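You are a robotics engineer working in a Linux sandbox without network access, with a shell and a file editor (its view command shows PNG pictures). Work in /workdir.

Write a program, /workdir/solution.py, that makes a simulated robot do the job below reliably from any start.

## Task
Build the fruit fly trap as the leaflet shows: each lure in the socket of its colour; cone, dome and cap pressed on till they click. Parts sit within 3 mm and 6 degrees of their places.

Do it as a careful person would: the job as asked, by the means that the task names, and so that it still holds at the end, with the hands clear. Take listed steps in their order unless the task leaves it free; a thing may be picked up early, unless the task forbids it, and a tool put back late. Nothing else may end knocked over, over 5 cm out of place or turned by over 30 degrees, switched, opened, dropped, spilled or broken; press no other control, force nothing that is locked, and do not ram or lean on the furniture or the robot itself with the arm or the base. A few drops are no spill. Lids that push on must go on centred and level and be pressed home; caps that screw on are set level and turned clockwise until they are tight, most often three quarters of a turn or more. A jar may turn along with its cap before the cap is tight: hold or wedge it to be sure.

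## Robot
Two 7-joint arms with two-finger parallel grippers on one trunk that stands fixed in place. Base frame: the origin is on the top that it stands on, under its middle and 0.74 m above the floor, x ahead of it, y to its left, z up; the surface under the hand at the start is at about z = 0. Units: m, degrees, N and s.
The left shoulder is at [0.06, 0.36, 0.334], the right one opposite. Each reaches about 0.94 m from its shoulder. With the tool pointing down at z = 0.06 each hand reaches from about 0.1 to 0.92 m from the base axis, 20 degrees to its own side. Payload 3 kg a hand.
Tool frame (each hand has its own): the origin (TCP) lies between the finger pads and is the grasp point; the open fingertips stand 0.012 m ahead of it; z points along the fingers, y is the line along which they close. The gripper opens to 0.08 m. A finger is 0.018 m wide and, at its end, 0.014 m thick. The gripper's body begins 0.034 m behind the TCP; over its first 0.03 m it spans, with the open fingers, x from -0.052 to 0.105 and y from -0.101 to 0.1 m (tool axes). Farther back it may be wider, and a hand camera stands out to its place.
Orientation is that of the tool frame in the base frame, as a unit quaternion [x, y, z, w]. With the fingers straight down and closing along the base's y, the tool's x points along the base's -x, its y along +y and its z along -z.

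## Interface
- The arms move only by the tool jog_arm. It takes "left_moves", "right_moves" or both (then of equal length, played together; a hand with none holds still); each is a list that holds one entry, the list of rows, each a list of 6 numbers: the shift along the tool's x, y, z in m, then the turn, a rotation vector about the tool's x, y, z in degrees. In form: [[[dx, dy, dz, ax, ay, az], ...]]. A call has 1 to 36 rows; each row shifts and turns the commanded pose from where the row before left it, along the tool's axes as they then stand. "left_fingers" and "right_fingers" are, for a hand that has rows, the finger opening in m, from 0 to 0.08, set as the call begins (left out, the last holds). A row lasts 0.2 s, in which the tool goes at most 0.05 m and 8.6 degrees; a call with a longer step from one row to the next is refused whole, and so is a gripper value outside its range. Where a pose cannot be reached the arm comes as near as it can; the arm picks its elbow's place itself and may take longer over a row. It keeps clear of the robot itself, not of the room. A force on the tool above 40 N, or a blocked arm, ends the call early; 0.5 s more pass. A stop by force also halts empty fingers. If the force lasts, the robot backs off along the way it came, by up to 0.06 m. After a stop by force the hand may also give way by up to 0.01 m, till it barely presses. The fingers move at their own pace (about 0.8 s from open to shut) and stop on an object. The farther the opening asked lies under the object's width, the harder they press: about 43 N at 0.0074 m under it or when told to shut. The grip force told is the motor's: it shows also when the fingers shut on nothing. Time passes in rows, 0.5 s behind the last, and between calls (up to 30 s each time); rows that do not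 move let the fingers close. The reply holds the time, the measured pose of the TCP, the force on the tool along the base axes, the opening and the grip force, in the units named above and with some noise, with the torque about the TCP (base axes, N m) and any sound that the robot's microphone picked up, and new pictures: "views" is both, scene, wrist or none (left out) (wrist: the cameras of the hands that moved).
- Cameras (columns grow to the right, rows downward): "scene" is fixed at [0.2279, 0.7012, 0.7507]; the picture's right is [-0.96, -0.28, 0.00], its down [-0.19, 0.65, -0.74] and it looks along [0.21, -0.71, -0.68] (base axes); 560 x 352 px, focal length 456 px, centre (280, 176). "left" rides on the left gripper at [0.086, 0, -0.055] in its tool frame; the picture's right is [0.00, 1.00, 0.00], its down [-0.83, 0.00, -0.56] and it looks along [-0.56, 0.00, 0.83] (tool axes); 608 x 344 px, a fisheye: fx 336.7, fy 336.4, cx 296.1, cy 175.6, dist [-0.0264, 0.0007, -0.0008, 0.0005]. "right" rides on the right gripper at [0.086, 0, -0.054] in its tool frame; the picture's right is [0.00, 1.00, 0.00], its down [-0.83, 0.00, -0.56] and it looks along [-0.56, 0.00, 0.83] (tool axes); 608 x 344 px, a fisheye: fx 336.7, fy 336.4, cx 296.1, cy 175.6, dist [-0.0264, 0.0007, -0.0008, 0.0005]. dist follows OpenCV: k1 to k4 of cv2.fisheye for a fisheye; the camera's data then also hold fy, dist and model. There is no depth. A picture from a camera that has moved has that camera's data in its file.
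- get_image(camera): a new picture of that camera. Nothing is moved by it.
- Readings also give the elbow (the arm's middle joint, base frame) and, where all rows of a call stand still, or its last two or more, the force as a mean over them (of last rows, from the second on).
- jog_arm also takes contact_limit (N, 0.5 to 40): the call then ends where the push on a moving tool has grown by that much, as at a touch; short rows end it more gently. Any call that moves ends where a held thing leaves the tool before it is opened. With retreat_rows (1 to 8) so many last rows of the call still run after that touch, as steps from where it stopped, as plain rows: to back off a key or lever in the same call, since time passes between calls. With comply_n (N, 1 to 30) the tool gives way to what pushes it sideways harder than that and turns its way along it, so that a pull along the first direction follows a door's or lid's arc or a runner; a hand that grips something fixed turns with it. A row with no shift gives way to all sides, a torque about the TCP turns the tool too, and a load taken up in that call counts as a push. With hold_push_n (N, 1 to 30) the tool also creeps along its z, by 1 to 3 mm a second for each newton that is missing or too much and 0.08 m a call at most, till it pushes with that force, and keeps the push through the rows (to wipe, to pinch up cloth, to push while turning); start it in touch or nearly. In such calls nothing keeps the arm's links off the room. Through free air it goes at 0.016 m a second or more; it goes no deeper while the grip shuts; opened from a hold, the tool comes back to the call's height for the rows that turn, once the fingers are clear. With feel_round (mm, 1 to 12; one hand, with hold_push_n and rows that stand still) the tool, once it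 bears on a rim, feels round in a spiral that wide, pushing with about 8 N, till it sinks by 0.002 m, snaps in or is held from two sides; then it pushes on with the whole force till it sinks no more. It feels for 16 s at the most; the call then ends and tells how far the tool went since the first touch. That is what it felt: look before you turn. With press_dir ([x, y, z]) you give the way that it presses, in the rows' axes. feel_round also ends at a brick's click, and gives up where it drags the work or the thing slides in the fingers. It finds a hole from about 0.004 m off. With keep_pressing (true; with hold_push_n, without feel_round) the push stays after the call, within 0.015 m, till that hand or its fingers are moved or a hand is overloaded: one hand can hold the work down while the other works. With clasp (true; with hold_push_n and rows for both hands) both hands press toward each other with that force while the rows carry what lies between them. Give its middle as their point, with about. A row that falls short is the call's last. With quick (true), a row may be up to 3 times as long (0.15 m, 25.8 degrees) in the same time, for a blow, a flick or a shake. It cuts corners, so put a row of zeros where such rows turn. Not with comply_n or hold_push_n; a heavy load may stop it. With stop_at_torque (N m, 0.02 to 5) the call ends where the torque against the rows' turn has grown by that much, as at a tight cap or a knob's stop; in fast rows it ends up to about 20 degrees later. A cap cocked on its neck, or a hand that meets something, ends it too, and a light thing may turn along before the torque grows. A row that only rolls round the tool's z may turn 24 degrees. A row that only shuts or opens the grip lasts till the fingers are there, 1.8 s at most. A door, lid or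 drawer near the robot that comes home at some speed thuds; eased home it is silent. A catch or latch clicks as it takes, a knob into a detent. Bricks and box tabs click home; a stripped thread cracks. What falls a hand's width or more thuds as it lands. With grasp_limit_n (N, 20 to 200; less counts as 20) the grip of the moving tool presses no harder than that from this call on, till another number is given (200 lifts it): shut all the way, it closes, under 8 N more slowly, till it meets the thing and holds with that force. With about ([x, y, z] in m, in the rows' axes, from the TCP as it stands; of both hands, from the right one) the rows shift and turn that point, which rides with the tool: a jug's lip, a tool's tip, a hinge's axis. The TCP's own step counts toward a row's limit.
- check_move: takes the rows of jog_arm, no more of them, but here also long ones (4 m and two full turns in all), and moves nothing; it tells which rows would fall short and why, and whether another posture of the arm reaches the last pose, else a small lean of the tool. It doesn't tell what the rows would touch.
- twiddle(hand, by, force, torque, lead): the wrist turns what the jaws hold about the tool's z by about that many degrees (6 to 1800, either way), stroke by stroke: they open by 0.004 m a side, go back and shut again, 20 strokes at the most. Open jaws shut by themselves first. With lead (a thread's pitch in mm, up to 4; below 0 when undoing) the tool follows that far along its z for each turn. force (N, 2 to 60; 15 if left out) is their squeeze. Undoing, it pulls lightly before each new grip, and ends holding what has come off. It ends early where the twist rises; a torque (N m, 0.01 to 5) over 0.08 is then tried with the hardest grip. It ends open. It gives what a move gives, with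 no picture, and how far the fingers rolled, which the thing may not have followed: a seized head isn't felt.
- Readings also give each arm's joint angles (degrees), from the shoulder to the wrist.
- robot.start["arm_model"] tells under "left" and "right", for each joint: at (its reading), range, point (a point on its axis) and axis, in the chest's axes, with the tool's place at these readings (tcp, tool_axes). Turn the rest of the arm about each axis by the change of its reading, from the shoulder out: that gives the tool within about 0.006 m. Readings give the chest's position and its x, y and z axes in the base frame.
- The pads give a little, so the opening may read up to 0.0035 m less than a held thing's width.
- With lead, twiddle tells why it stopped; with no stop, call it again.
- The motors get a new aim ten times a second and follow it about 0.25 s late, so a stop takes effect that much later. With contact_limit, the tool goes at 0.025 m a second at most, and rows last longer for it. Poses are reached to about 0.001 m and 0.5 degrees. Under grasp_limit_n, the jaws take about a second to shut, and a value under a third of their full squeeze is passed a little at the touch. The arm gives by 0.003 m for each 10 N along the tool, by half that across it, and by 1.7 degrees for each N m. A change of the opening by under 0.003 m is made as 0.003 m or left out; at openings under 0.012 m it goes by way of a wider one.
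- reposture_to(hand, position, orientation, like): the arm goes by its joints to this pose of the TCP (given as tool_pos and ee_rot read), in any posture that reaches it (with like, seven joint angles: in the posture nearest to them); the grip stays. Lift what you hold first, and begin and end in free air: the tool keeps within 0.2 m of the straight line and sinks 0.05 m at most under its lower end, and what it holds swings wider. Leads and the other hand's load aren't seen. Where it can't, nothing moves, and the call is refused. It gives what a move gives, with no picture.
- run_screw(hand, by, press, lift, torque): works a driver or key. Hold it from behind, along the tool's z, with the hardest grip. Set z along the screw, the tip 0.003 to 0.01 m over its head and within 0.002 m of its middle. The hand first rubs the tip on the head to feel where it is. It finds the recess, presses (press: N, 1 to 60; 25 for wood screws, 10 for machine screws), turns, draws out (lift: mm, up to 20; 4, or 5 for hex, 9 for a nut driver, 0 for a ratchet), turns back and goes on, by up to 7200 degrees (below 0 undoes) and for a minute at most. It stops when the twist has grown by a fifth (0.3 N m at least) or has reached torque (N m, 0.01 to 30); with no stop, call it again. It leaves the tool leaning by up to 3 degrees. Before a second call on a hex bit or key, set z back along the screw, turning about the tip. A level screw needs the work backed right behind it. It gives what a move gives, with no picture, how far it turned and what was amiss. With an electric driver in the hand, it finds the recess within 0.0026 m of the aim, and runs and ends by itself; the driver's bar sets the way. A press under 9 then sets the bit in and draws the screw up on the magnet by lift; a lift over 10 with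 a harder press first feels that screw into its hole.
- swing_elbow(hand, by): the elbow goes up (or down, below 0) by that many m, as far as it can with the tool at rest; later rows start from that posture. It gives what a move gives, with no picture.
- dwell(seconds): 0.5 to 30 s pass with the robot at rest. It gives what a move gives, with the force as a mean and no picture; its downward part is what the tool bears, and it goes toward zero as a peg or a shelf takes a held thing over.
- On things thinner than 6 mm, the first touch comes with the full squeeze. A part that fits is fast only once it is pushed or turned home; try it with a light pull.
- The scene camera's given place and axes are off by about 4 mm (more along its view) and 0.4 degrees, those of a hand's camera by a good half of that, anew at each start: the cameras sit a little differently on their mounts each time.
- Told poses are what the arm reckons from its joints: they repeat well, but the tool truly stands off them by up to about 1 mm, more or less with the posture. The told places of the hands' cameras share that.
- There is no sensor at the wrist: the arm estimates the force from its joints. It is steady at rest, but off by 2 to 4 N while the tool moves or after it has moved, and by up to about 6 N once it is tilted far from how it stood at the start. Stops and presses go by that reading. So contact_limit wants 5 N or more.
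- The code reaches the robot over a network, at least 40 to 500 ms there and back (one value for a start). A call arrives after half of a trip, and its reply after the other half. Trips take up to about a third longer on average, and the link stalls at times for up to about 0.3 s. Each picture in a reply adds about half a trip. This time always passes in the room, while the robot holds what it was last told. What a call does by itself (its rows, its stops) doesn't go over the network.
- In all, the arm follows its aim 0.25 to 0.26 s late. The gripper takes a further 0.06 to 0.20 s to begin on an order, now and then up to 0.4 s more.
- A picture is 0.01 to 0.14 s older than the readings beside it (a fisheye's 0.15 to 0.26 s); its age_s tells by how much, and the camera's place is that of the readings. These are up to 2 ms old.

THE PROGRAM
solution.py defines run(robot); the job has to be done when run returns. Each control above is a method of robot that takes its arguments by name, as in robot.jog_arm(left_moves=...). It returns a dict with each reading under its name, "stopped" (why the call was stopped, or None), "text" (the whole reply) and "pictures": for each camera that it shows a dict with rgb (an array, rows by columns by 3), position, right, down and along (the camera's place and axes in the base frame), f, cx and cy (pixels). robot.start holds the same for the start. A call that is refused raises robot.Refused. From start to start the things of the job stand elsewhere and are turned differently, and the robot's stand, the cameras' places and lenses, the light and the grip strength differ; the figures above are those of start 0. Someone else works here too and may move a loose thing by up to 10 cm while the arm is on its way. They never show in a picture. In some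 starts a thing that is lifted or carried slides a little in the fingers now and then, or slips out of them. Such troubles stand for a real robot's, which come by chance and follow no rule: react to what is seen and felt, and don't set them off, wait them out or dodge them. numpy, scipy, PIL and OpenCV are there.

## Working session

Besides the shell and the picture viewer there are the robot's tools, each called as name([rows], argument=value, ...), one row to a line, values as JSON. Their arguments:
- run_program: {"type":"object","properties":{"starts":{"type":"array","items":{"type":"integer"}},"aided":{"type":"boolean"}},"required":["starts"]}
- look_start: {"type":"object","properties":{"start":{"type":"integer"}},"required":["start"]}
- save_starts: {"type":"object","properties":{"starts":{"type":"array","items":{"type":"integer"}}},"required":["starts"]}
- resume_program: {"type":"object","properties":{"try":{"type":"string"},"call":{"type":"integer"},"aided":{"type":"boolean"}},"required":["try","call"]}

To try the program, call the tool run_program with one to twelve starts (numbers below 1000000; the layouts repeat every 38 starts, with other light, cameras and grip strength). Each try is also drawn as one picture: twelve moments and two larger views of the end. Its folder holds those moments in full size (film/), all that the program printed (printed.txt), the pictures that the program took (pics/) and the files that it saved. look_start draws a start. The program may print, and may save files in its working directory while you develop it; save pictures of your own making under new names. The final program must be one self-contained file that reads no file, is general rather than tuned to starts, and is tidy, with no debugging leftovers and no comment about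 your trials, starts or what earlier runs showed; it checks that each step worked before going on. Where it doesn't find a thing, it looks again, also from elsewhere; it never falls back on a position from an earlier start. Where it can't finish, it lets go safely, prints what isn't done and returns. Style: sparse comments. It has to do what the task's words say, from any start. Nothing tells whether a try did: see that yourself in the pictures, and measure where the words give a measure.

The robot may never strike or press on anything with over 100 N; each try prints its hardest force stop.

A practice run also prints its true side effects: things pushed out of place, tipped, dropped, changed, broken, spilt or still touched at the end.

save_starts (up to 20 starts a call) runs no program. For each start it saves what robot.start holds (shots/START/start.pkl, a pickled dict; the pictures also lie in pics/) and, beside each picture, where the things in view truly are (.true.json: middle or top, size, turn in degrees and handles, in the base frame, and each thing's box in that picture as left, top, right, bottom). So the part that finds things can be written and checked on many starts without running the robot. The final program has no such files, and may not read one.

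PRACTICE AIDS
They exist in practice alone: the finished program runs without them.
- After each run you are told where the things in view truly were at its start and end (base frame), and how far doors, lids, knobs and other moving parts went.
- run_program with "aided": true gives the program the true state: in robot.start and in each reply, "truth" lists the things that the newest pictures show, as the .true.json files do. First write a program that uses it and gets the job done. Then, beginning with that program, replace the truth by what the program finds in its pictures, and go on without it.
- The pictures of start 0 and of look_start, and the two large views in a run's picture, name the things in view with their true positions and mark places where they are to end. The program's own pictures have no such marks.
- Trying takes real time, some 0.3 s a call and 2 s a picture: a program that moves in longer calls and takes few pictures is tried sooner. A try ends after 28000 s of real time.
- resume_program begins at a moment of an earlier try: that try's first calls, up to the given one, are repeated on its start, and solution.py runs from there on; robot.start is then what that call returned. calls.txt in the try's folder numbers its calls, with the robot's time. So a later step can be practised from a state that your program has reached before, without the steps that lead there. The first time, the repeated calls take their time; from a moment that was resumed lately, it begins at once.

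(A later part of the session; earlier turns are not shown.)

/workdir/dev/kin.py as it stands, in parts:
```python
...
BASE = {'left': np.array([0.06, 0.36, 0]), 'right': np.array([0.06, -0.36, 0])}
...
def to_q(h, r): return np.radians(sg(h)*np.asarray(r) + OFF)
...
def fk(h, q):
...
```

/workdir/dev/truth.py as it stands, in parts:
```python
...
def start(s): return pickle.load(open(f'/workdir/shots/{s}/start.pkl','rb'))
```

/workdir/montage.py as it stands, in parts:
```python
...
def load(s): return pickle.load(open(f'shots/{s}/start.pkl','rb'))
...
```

View /workdir/pics/a.png

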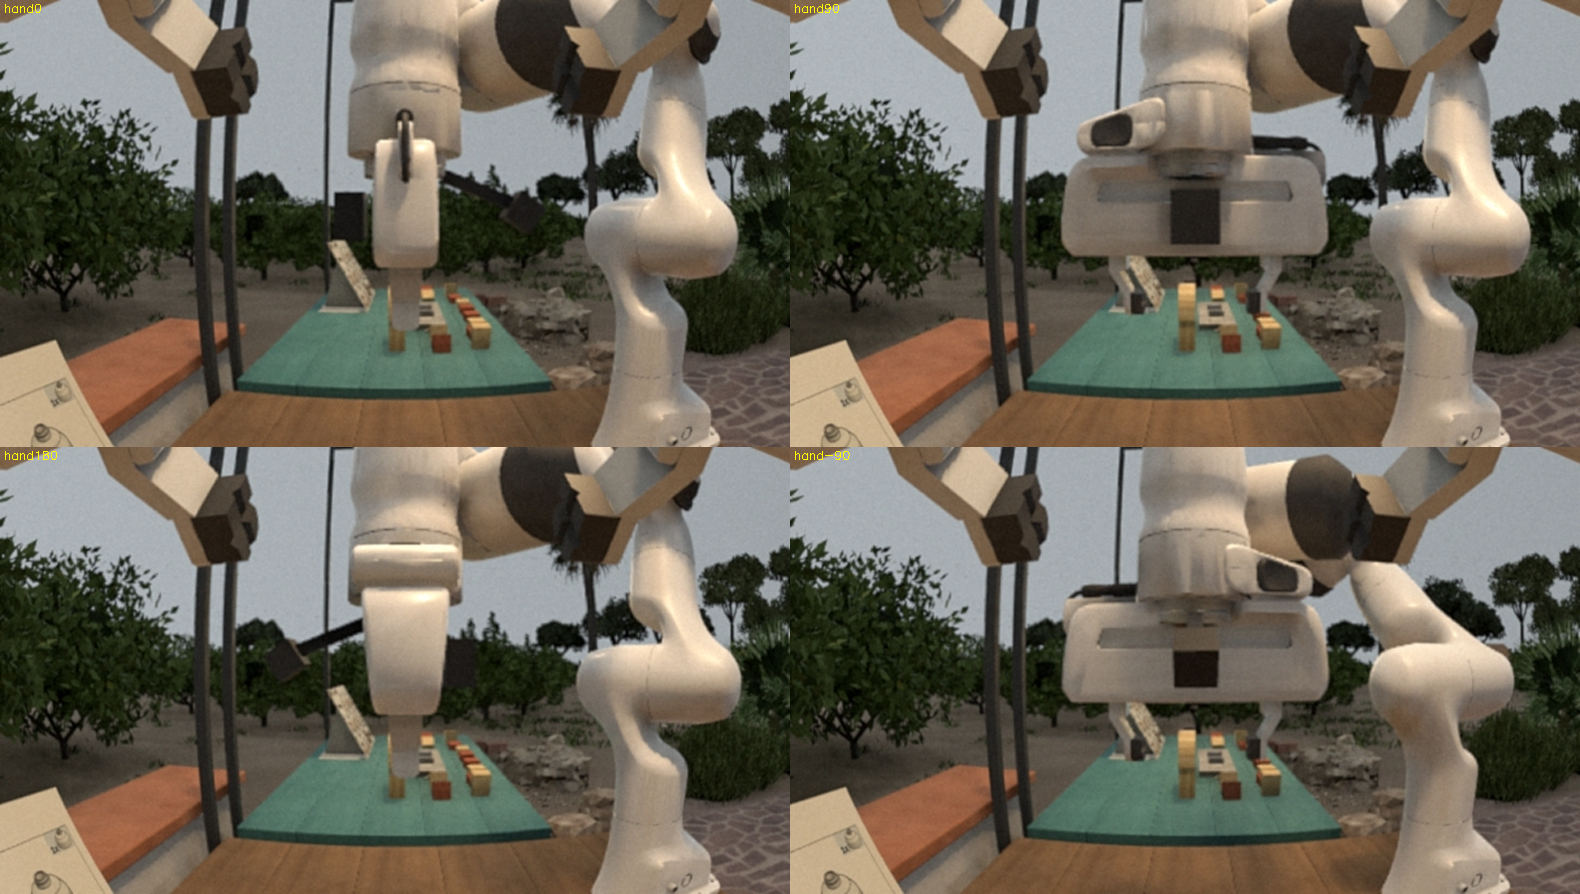

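View /workdir/pics/b.png

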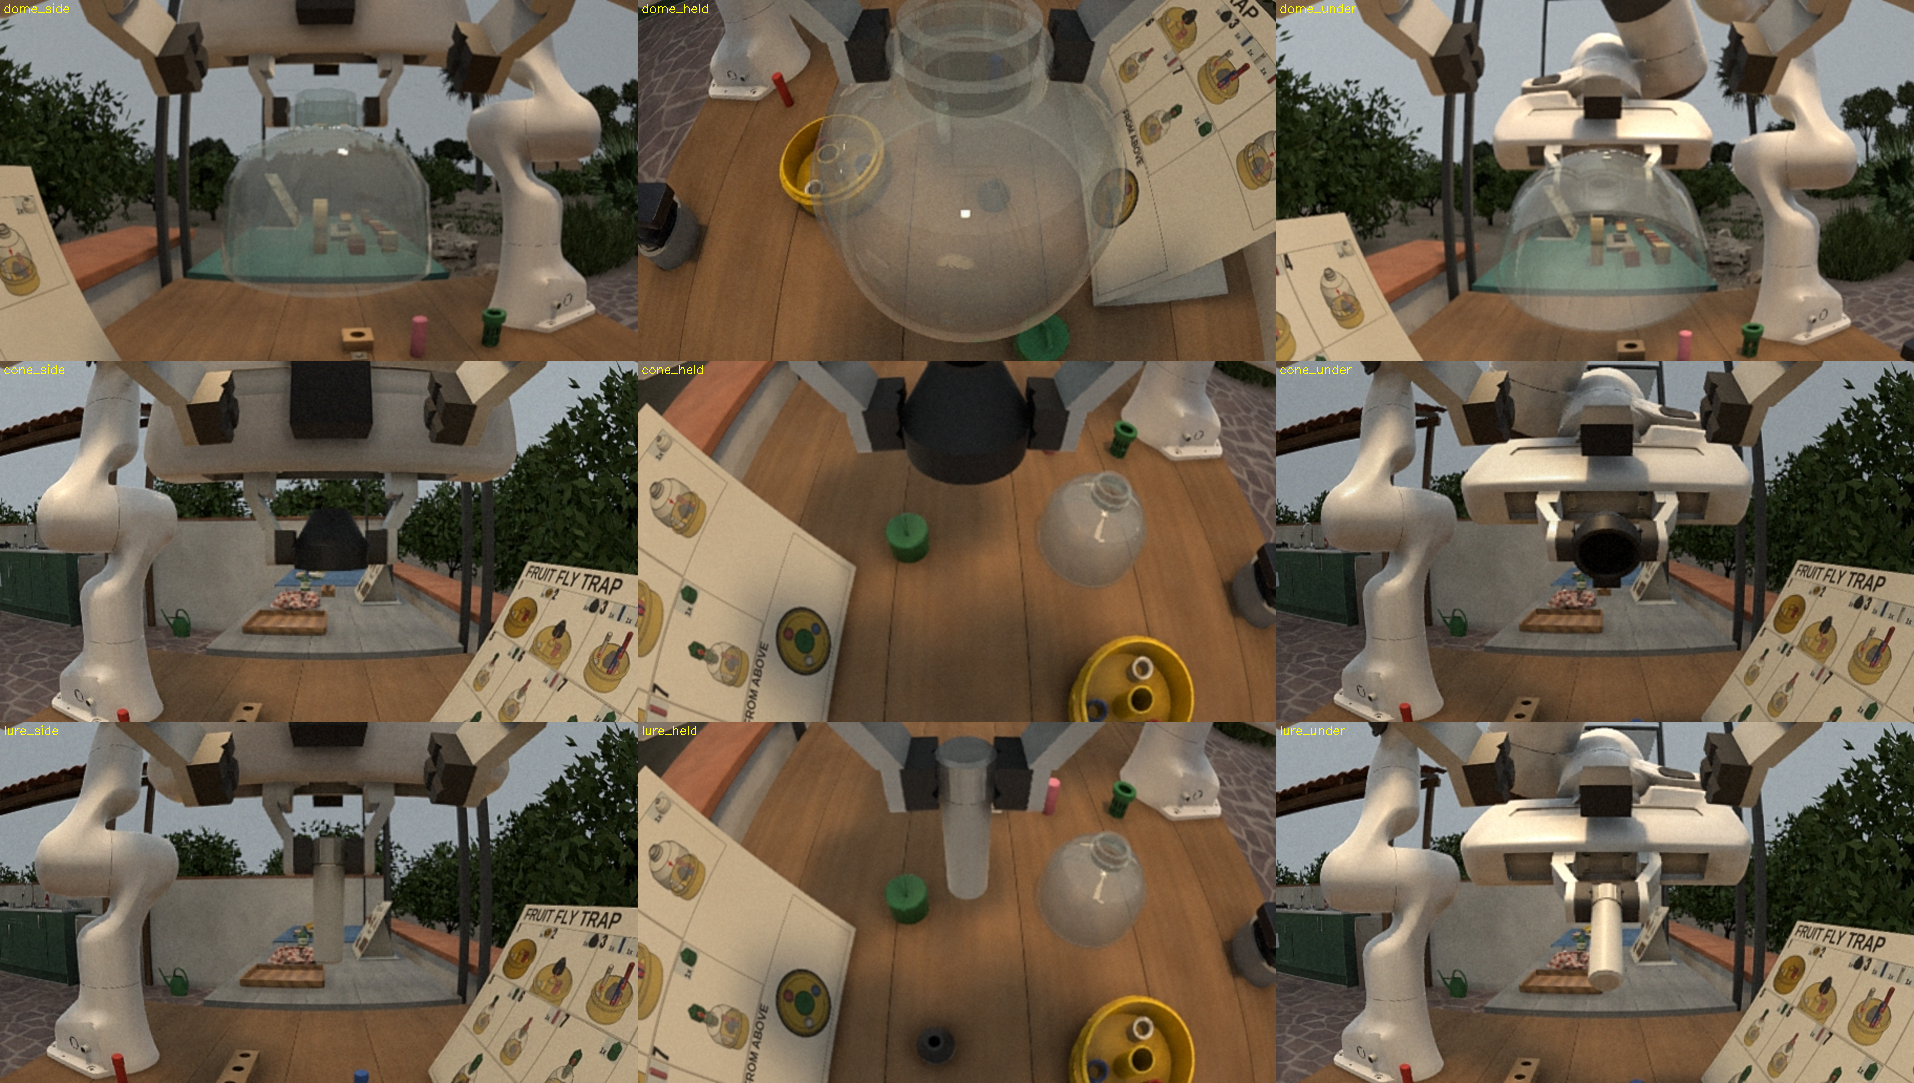

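```bash
cd /workdir; cat > dev/cam.py <<'E'
import numpy as np, cv2, json, pickle
class Cam:
    def __init__(s, pic):
        s.rgb = pic['rgb']; s.p = np.array(pic['position'], float)
        M = np.stack([pic['right'], pic['down'], pic['along']], 1).astype(float)
        u, _, vt = np.linalg.svd(M); s.R = u @ vt
        s.f = np.array([pic['f'], pic.get('fy', pic['f'])]); s.c = np.array([pic['cx'], pic['cy']])
        s.k = np.array(pic['dist']) if pic.get('model') == 'fisheye' else None
    def project(s, X):
        c = (np.asarray(X) - s.p) @ s.R
        if s.k is None: return c[..., :2] / c[..., 2:] * s.f + s.c
        r = np.maximum(np.hypot(c[..., 0], c[..., 1]), 1e-9); t = np.arctan2(r, c[..., 2]); t2 = t*t
        td = t*(1 + t2*(s.k[0] + t2*(s.k[1] + t2*(s.k[2] + t2*s.k[3]))))
        return c[..., :2]*(td/r)[..., None]*s.f + s.c
def loadpng(path):
    d = json.load(open(path[:-4]+'.json')); d['rgb'] = cv2.imread(path)[:, :, ::-1].copy(); return d
def rect(cam, O, U, V, ur, vr, ppm=6, grid=10, gain=1.0):
    """image of the plane O+u*U+v*V (mm ranges); v up"""
    u = np.arange(ur[0]*ppm, ur[1]*ppm+1)/ppm; v = np.arange(vr[1]*ppm, vr[0]*ppm-1, -1)/ppm
    X = np.asarray(O) + u[None,:,None]*1e-3*np.asarray(U) + v[:,None,None]*1e-3*np.asarray(V)
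    uv = cam.project(X).astype(np.float32)
    im = cv2.remap(cam.rgb, uv[...,0], uv[...,1], cv2.INTER_CUBIC)[:,:,::-1].copy()
    im = (np.clip(im/255.0,0,1)**(1/gain)*255).astype(np.uint8)
    for a in range(-300,301,grid):
        for b in range(-300,301,grid):
            x,y = int((a-ur[0])*ppm), int((vr[1]-b)*ppm)
            cv2.circle(im,(x,y),1,(0,255,255) if a and b else (0,0,255),-1)
        cv2.putText(im,str(a),(int((a-ur[0])*ppm)-8,10),0,.33,(255,255,0),1); cv2.putText(im,str(a),(0,int((vr[1]-a)*ppm)+4),0,.33,(255,255,0),1)
    return im
E
cat > dev/t.py <<'E'
import sys; sys.path.insert(0,'dev')
from cam import *
from scipy.spatial.transform import Rotation as Rot
R='runs/005_start0/'
def L(n,h):
    d=pickle.load(open(R+n+'.pkl','rb')); return Cam(d['pic']),np.array(d['read'][h+'_tool_pos']),Rot.from_quat(d['read'][h+'_ee_rot']).as_matrix()
c,p,M=L('hand0','right'); a=rect(c,p,M[:,0],-M[:,2],(-70,120),(-20,200),4,gain=1.4)
c,p,M=L('hand-90','right'); b=rect(c,p,M[:,1],-M[:,2],(-120,120),(-20,200),4,gain=1.4)
cv2.imwrite('pics/a.png',np.hstack([a,b]))
c,p,M=L('dome_side','right'); a=rect(c,p+M[:,2]*.1005,M[:,1],-M[:,2],(-75,75),(-10,120),6,gain=1.3)
c,p,M=L('cone_side','left'); b=rect(c,p+M[:,2]*.0141,M[:,1],-M[:,2],(-40,40),(-10,55),12,5,gain=2)
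c,p,M=L('lure_side','left'); d=rect(c,p+M[:,2]*.0577,M[:,1],-M[:,2],(-30,30),(-5,73),10,5,gain=1.3)
cv2.imwrite('pics/b.png',np.hstack([a,b]));cv2.imwrite('pics/c.png',d)
E
python3 dev/t.py
```

```text
(no output)
```

View /workdir/pics/a.png

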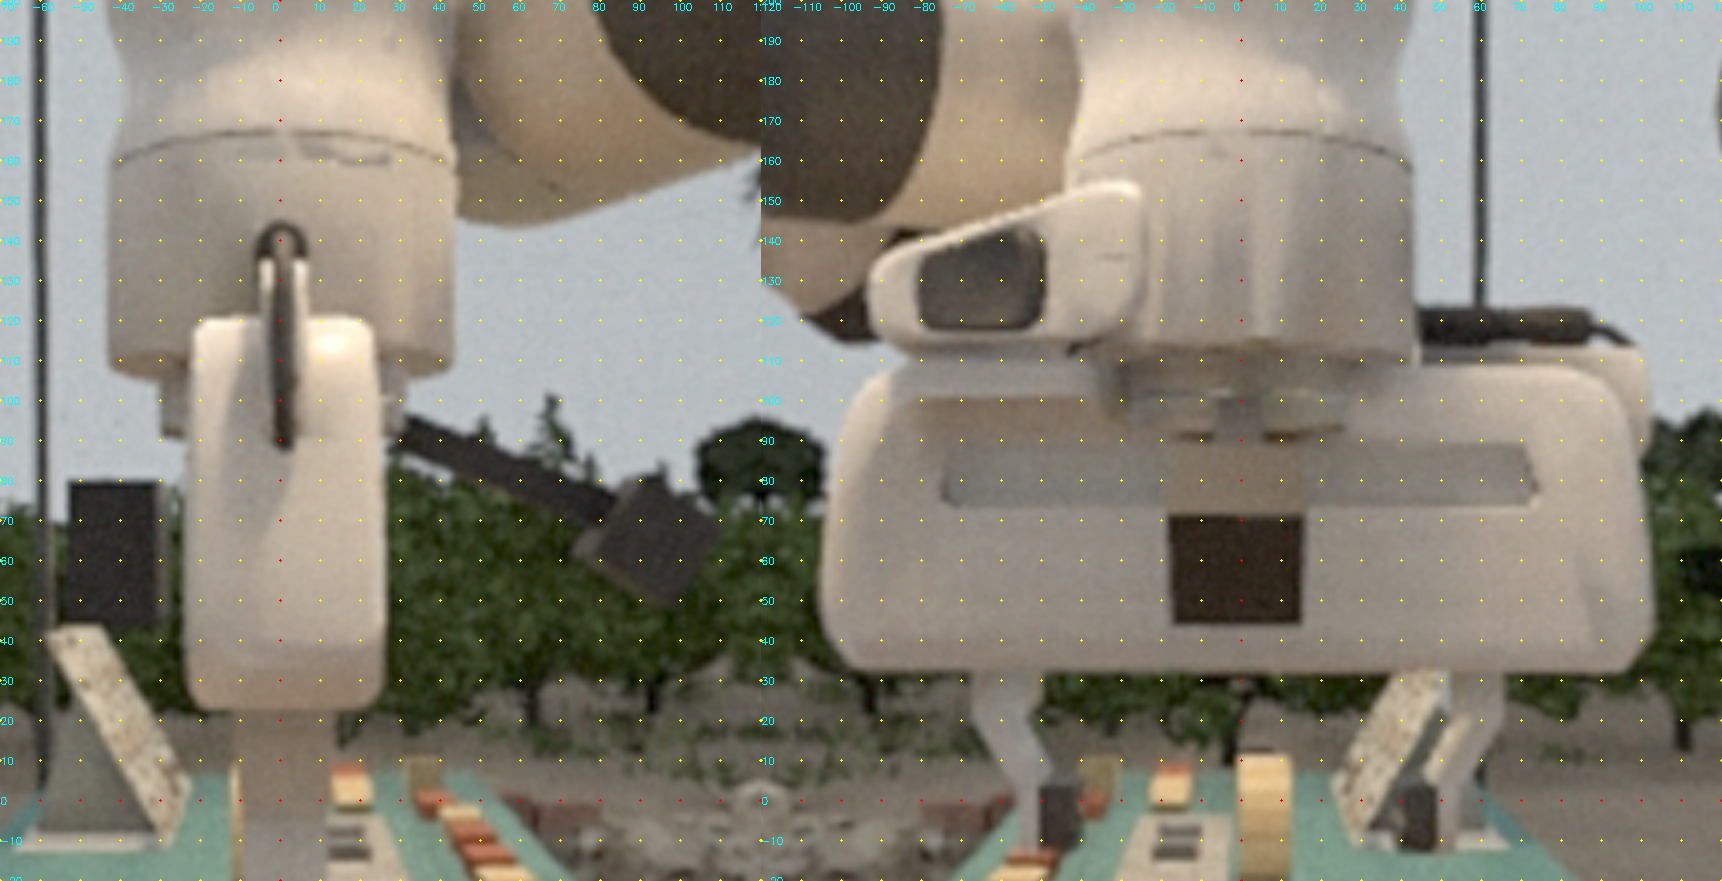

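View /workdir/pics/b.png

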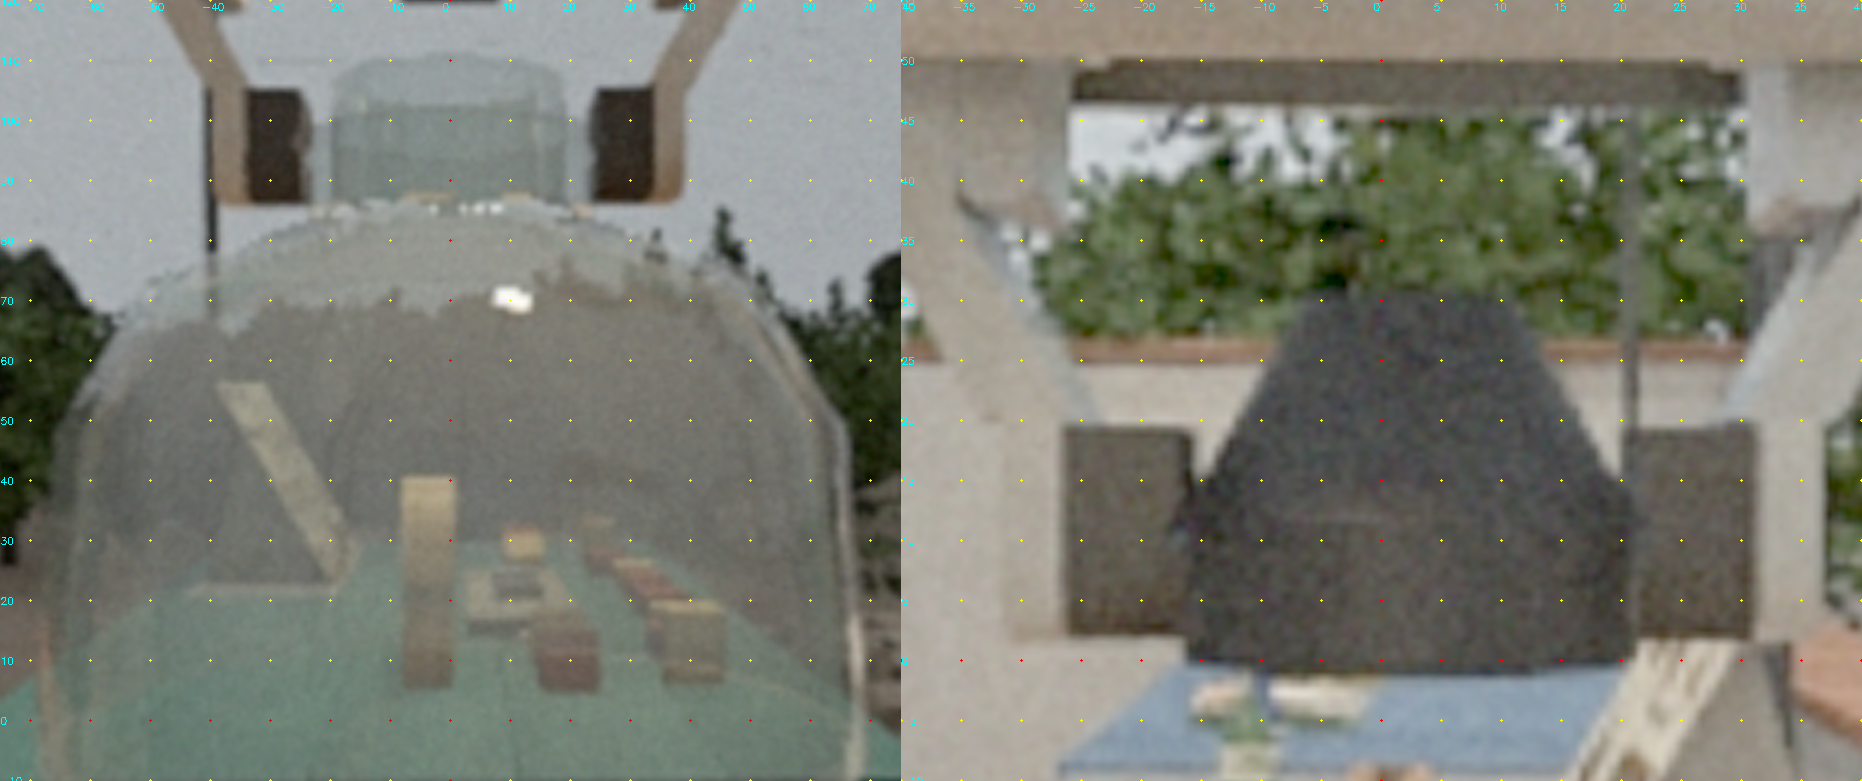

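View /workdir/pics/c.png

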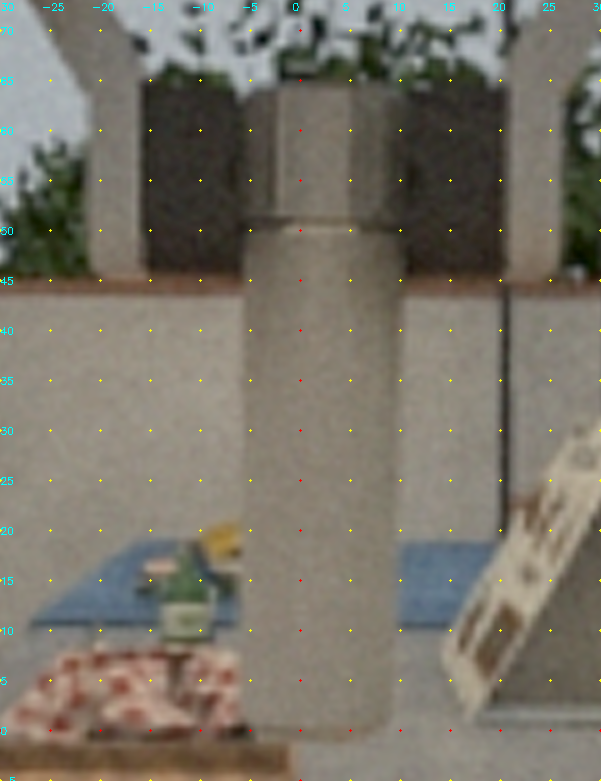

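```bash
cd /workdir; cat > dev/t.py <<'E'
import sys; sys.path.insert(0,'dev')
from cam import *
P='runs/004_start0/pics/'
def over(name,circles,box,sc=4,gain=1.3):
    c=Cam(loadpng(P+name+'.png')); x0,y0,x1,y1=box
    im=cv2.resize(c.rgb[y0:y1,x0:x1,::-1],None,fx=sc,fy=sc,interpolation=cv2.INTER_CUBIC)
    im=(np.clip(im/255.0,0,1)**(1/gain)*255).astype(np.uint8)
    a=np.radians(np.arange(0,360,10))
    for x,y,z,r in circles:
        uv=c.project(np.stack([x+r*np.cos(a),y+r*np.sin(a),z+0*a],1))
        for u,v in uv: cv2.circle(im,(int((u-x0+.5)*sc),int((v-y0+.5)*sc)),1,(255,0,255),-1)
    return im
bx,by=.255,.109
C=[(bx,by,.048,.0635),(bx,by,.048,.061),(bx,by,.04,.068),(bx,by,0,.062),(bx,by,.044,.015),(bx,by,.044,.012),(bx,by,.003,.015),(bx,by,.003,.059)]
for k in (90,210,330):
    a=np.radians(33+k); C+=[(bx+.04*np.cos(a),by+.04*np.sin(a),.025,r) for r in (.0115,.0088)]
a=over('020_left',C,(170,40,420,290)); b=over('022_left',C,(130,15,460,325),3)
b=cv2.copyMakeBorder(b,0,a.shape[0]-b.shape[0],0,0,0)
cv2.imwrite('pics/a.png',np.hstack([a,b]))
E
python3 dev/t.py
```

```text
(no output)
```

View /workdir/pics/a.png

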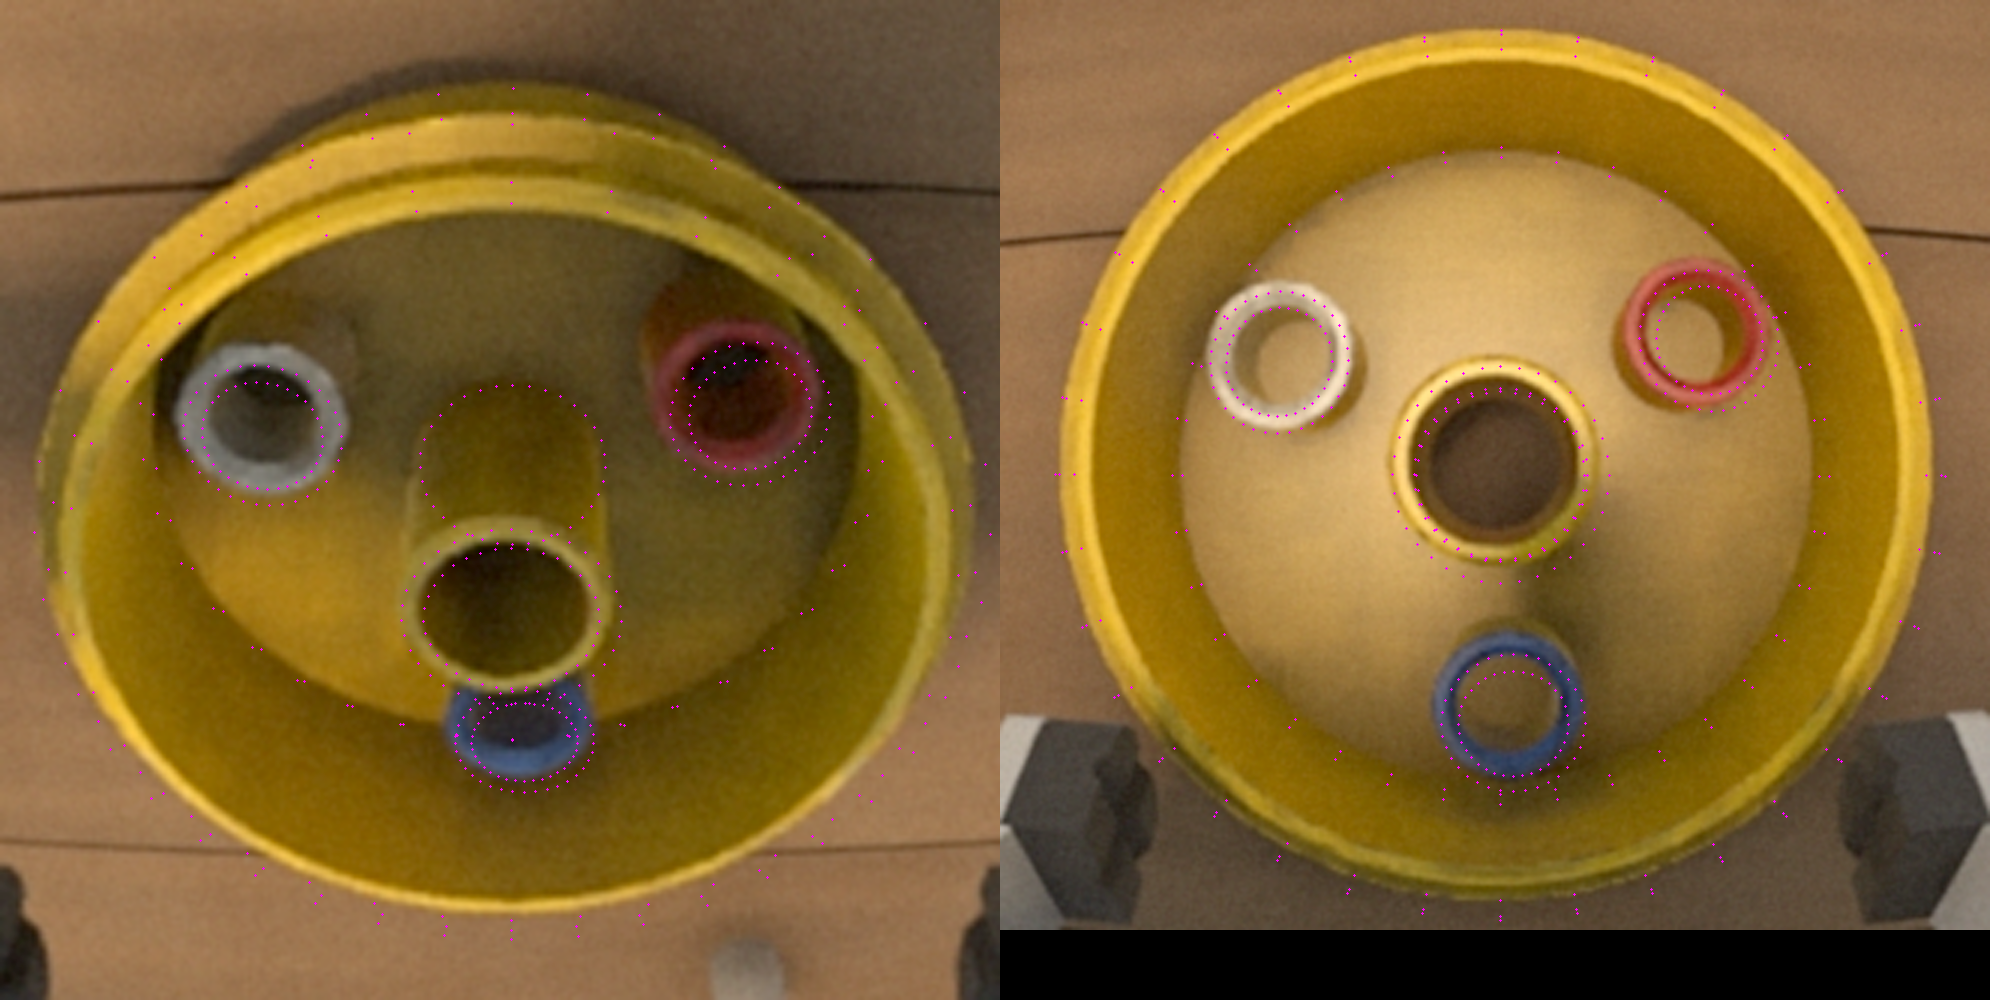

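```bash
cd /workdir; cat > dev/t.py <<'E'
import sys; sys.path.insert(0,'dev')
from cam import *; from kin import *; from truth import *
LINKS=[[(0,-.075,0,.058),(0,-.03,0,.058),(0,-.025,-.065,.055),(0,0,-.12,.058),(0,0,-.17,.058)],
[(0,0,.03,.058),(0,0,.075,.058),(0,-.065,.025,.055),(0,-.12,0,.058),(0,-.17,0,.058)],
[(0,0,-.1,.058),(.025,.015,-.06,.055),(.08,.06,0,.053),(.08,.02,0,.053)],
[(0,0,.02,.053),(0,0,.06,.053),(-.055,.05,.02,.055),(-.0825,.1,0,.058)],
[(0,0,-.23,.058),(0,.025,-.19,.052),(0,.06,-.145,.038),(0,.08,-.105,.034),(0,.087,-.06,.04),(0,.08,0,.05),(0,.04,0,.05)],
[(0,0,-.005,.05),(.045,0,0,.05),(.088,.035,0,.05),(.088,-.015,0,.046)],
[(0,0,-.135,.047),(0,-.055,-.13,.028),(0,0,-.09,.04)]]
ims=[]
for s in (1,8,9,11):
    d=start(s); c=Cam(d['pictures']['scene']); im=cv2.resize(c.rgb[:,:,::-1],None,fx=1.7,fy=1.7,interpolation=cv2.INTER_CUBIC)
    for h in BASE:
        P,R=fk(h,to_q(h,d['arm_model'][h]['at']))
        for i,L in enumerate(LINKS):
            for x,y,z,r in L:
                X=P[0,i]+R[0,i]@[x,y,z]; u,v=(c.project(X)+.5)*1.7; dist=(X-c.p)@c.R[:,2]
                cv2.circle(im,(int(u),int(v)),int(r/dist*c.f[0]*1.7),(255,0,255) if h=='left' else (0,200,0),1)
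    ims.append(im)
cv2.imwrite('pics/a.png',np.vstack([np.hstack(ims[:2]),np.hstack(ims[2:])]))
E
python3 dev/t.py
```

```text
(no output)
```

View /workdir/pics/a.png

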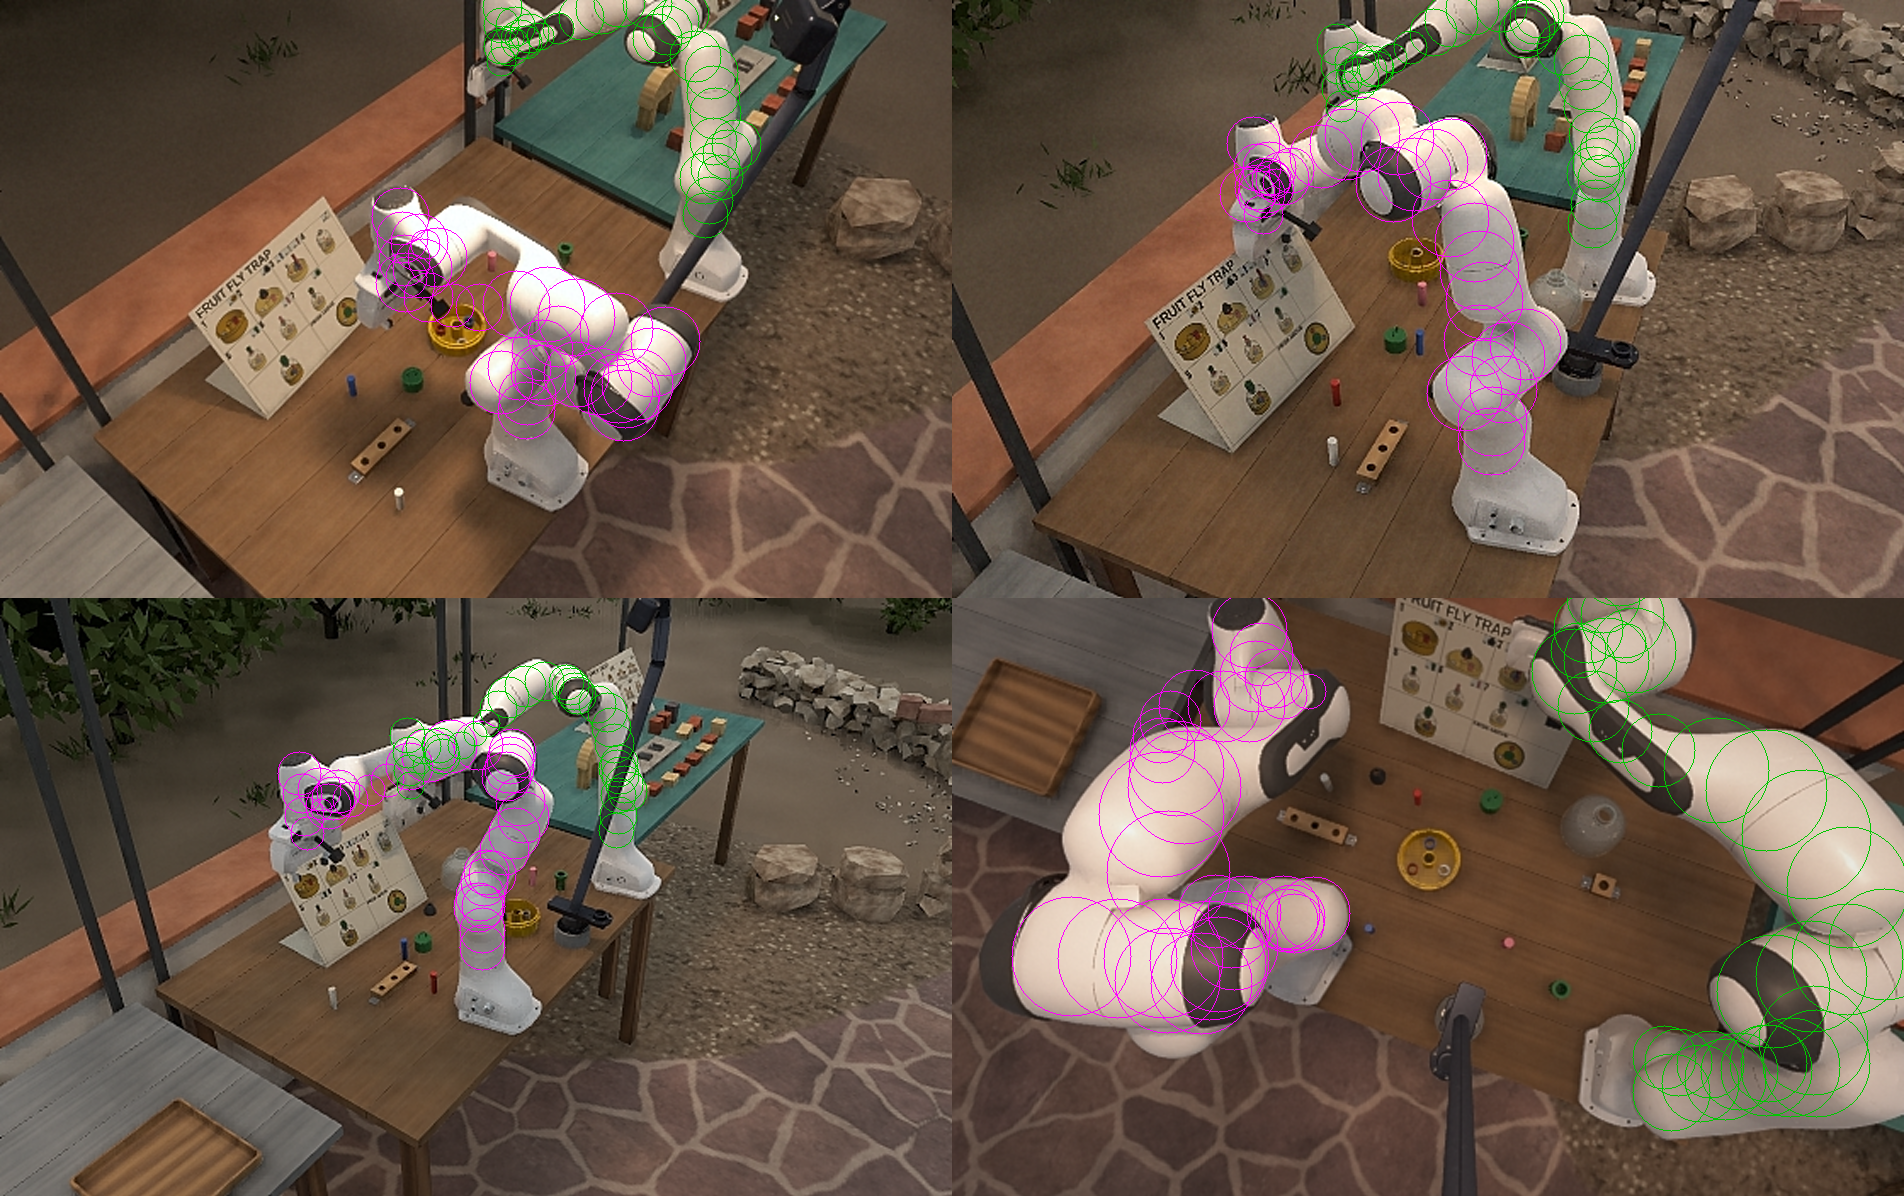

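```bash
cd /workdir; cat > dev/t.py <<'E'
import sys; sys.path.insert(0,'dev')
from cam import *; from kin import *; from truth import *
def R2(c,O,U,V,ur,vr,ppm,g):
    u=np.arange(ur[0],ur[1],1/ppm); v=np.arange(vr[1],vr[0],-1/ppm)
    X=np.asarray(O)+u[None,:,None]*1e-3*np.asarray(U)+v[:,None,None]*1e-3*np.asarray(V)
    uv=c.project(X).astype(np.float32); im=cv2.remap(c.rgb,uv[...,0],uv[...,1],cv2.INTER_CUBIC)[:,:,::-1].copy()
    for a in range(-1500,1500,g):
        for b in range(-1500,1500,g): cv2.circle(im,(int((a-ur[0])*ppm),int((vr[1]-b)*ppm)),1,(0,255,255) if a and b else (0,0,255),-1)
        cv2.putText(im,str(a),(int((a-ur[0])*ppm)-8,10),0,.33,(255,255,0),1); cv2.putText(im,str(a),(0,int((vr[1]-a)*ppm)+4),0,.33,(255,255,0),1)
    return im
ims=[R2(Cam(start(s)['pictures']['scene']),[0,0,0],[0,-1,0],[1,0,0],(-950,850),(-200,900),.5,100) for s in (7,15,1,9)]
cv2.imwrite('pics/a.png',np.vstack([np.hstack(ims[:2]),np.hstack(ims[2:])]))
ims=[R2(Cam(start(s)['pictures']['scene']),[0,0,0],[1,0,0],[0,0,1],(-400,300),(-100,1100),.6,100) for s in (8,9,22,1)]
cv2.imwrite('pics/b.png',np.hstack(ims))
E
python3 dev/t.py
```

```text
(no output)
```

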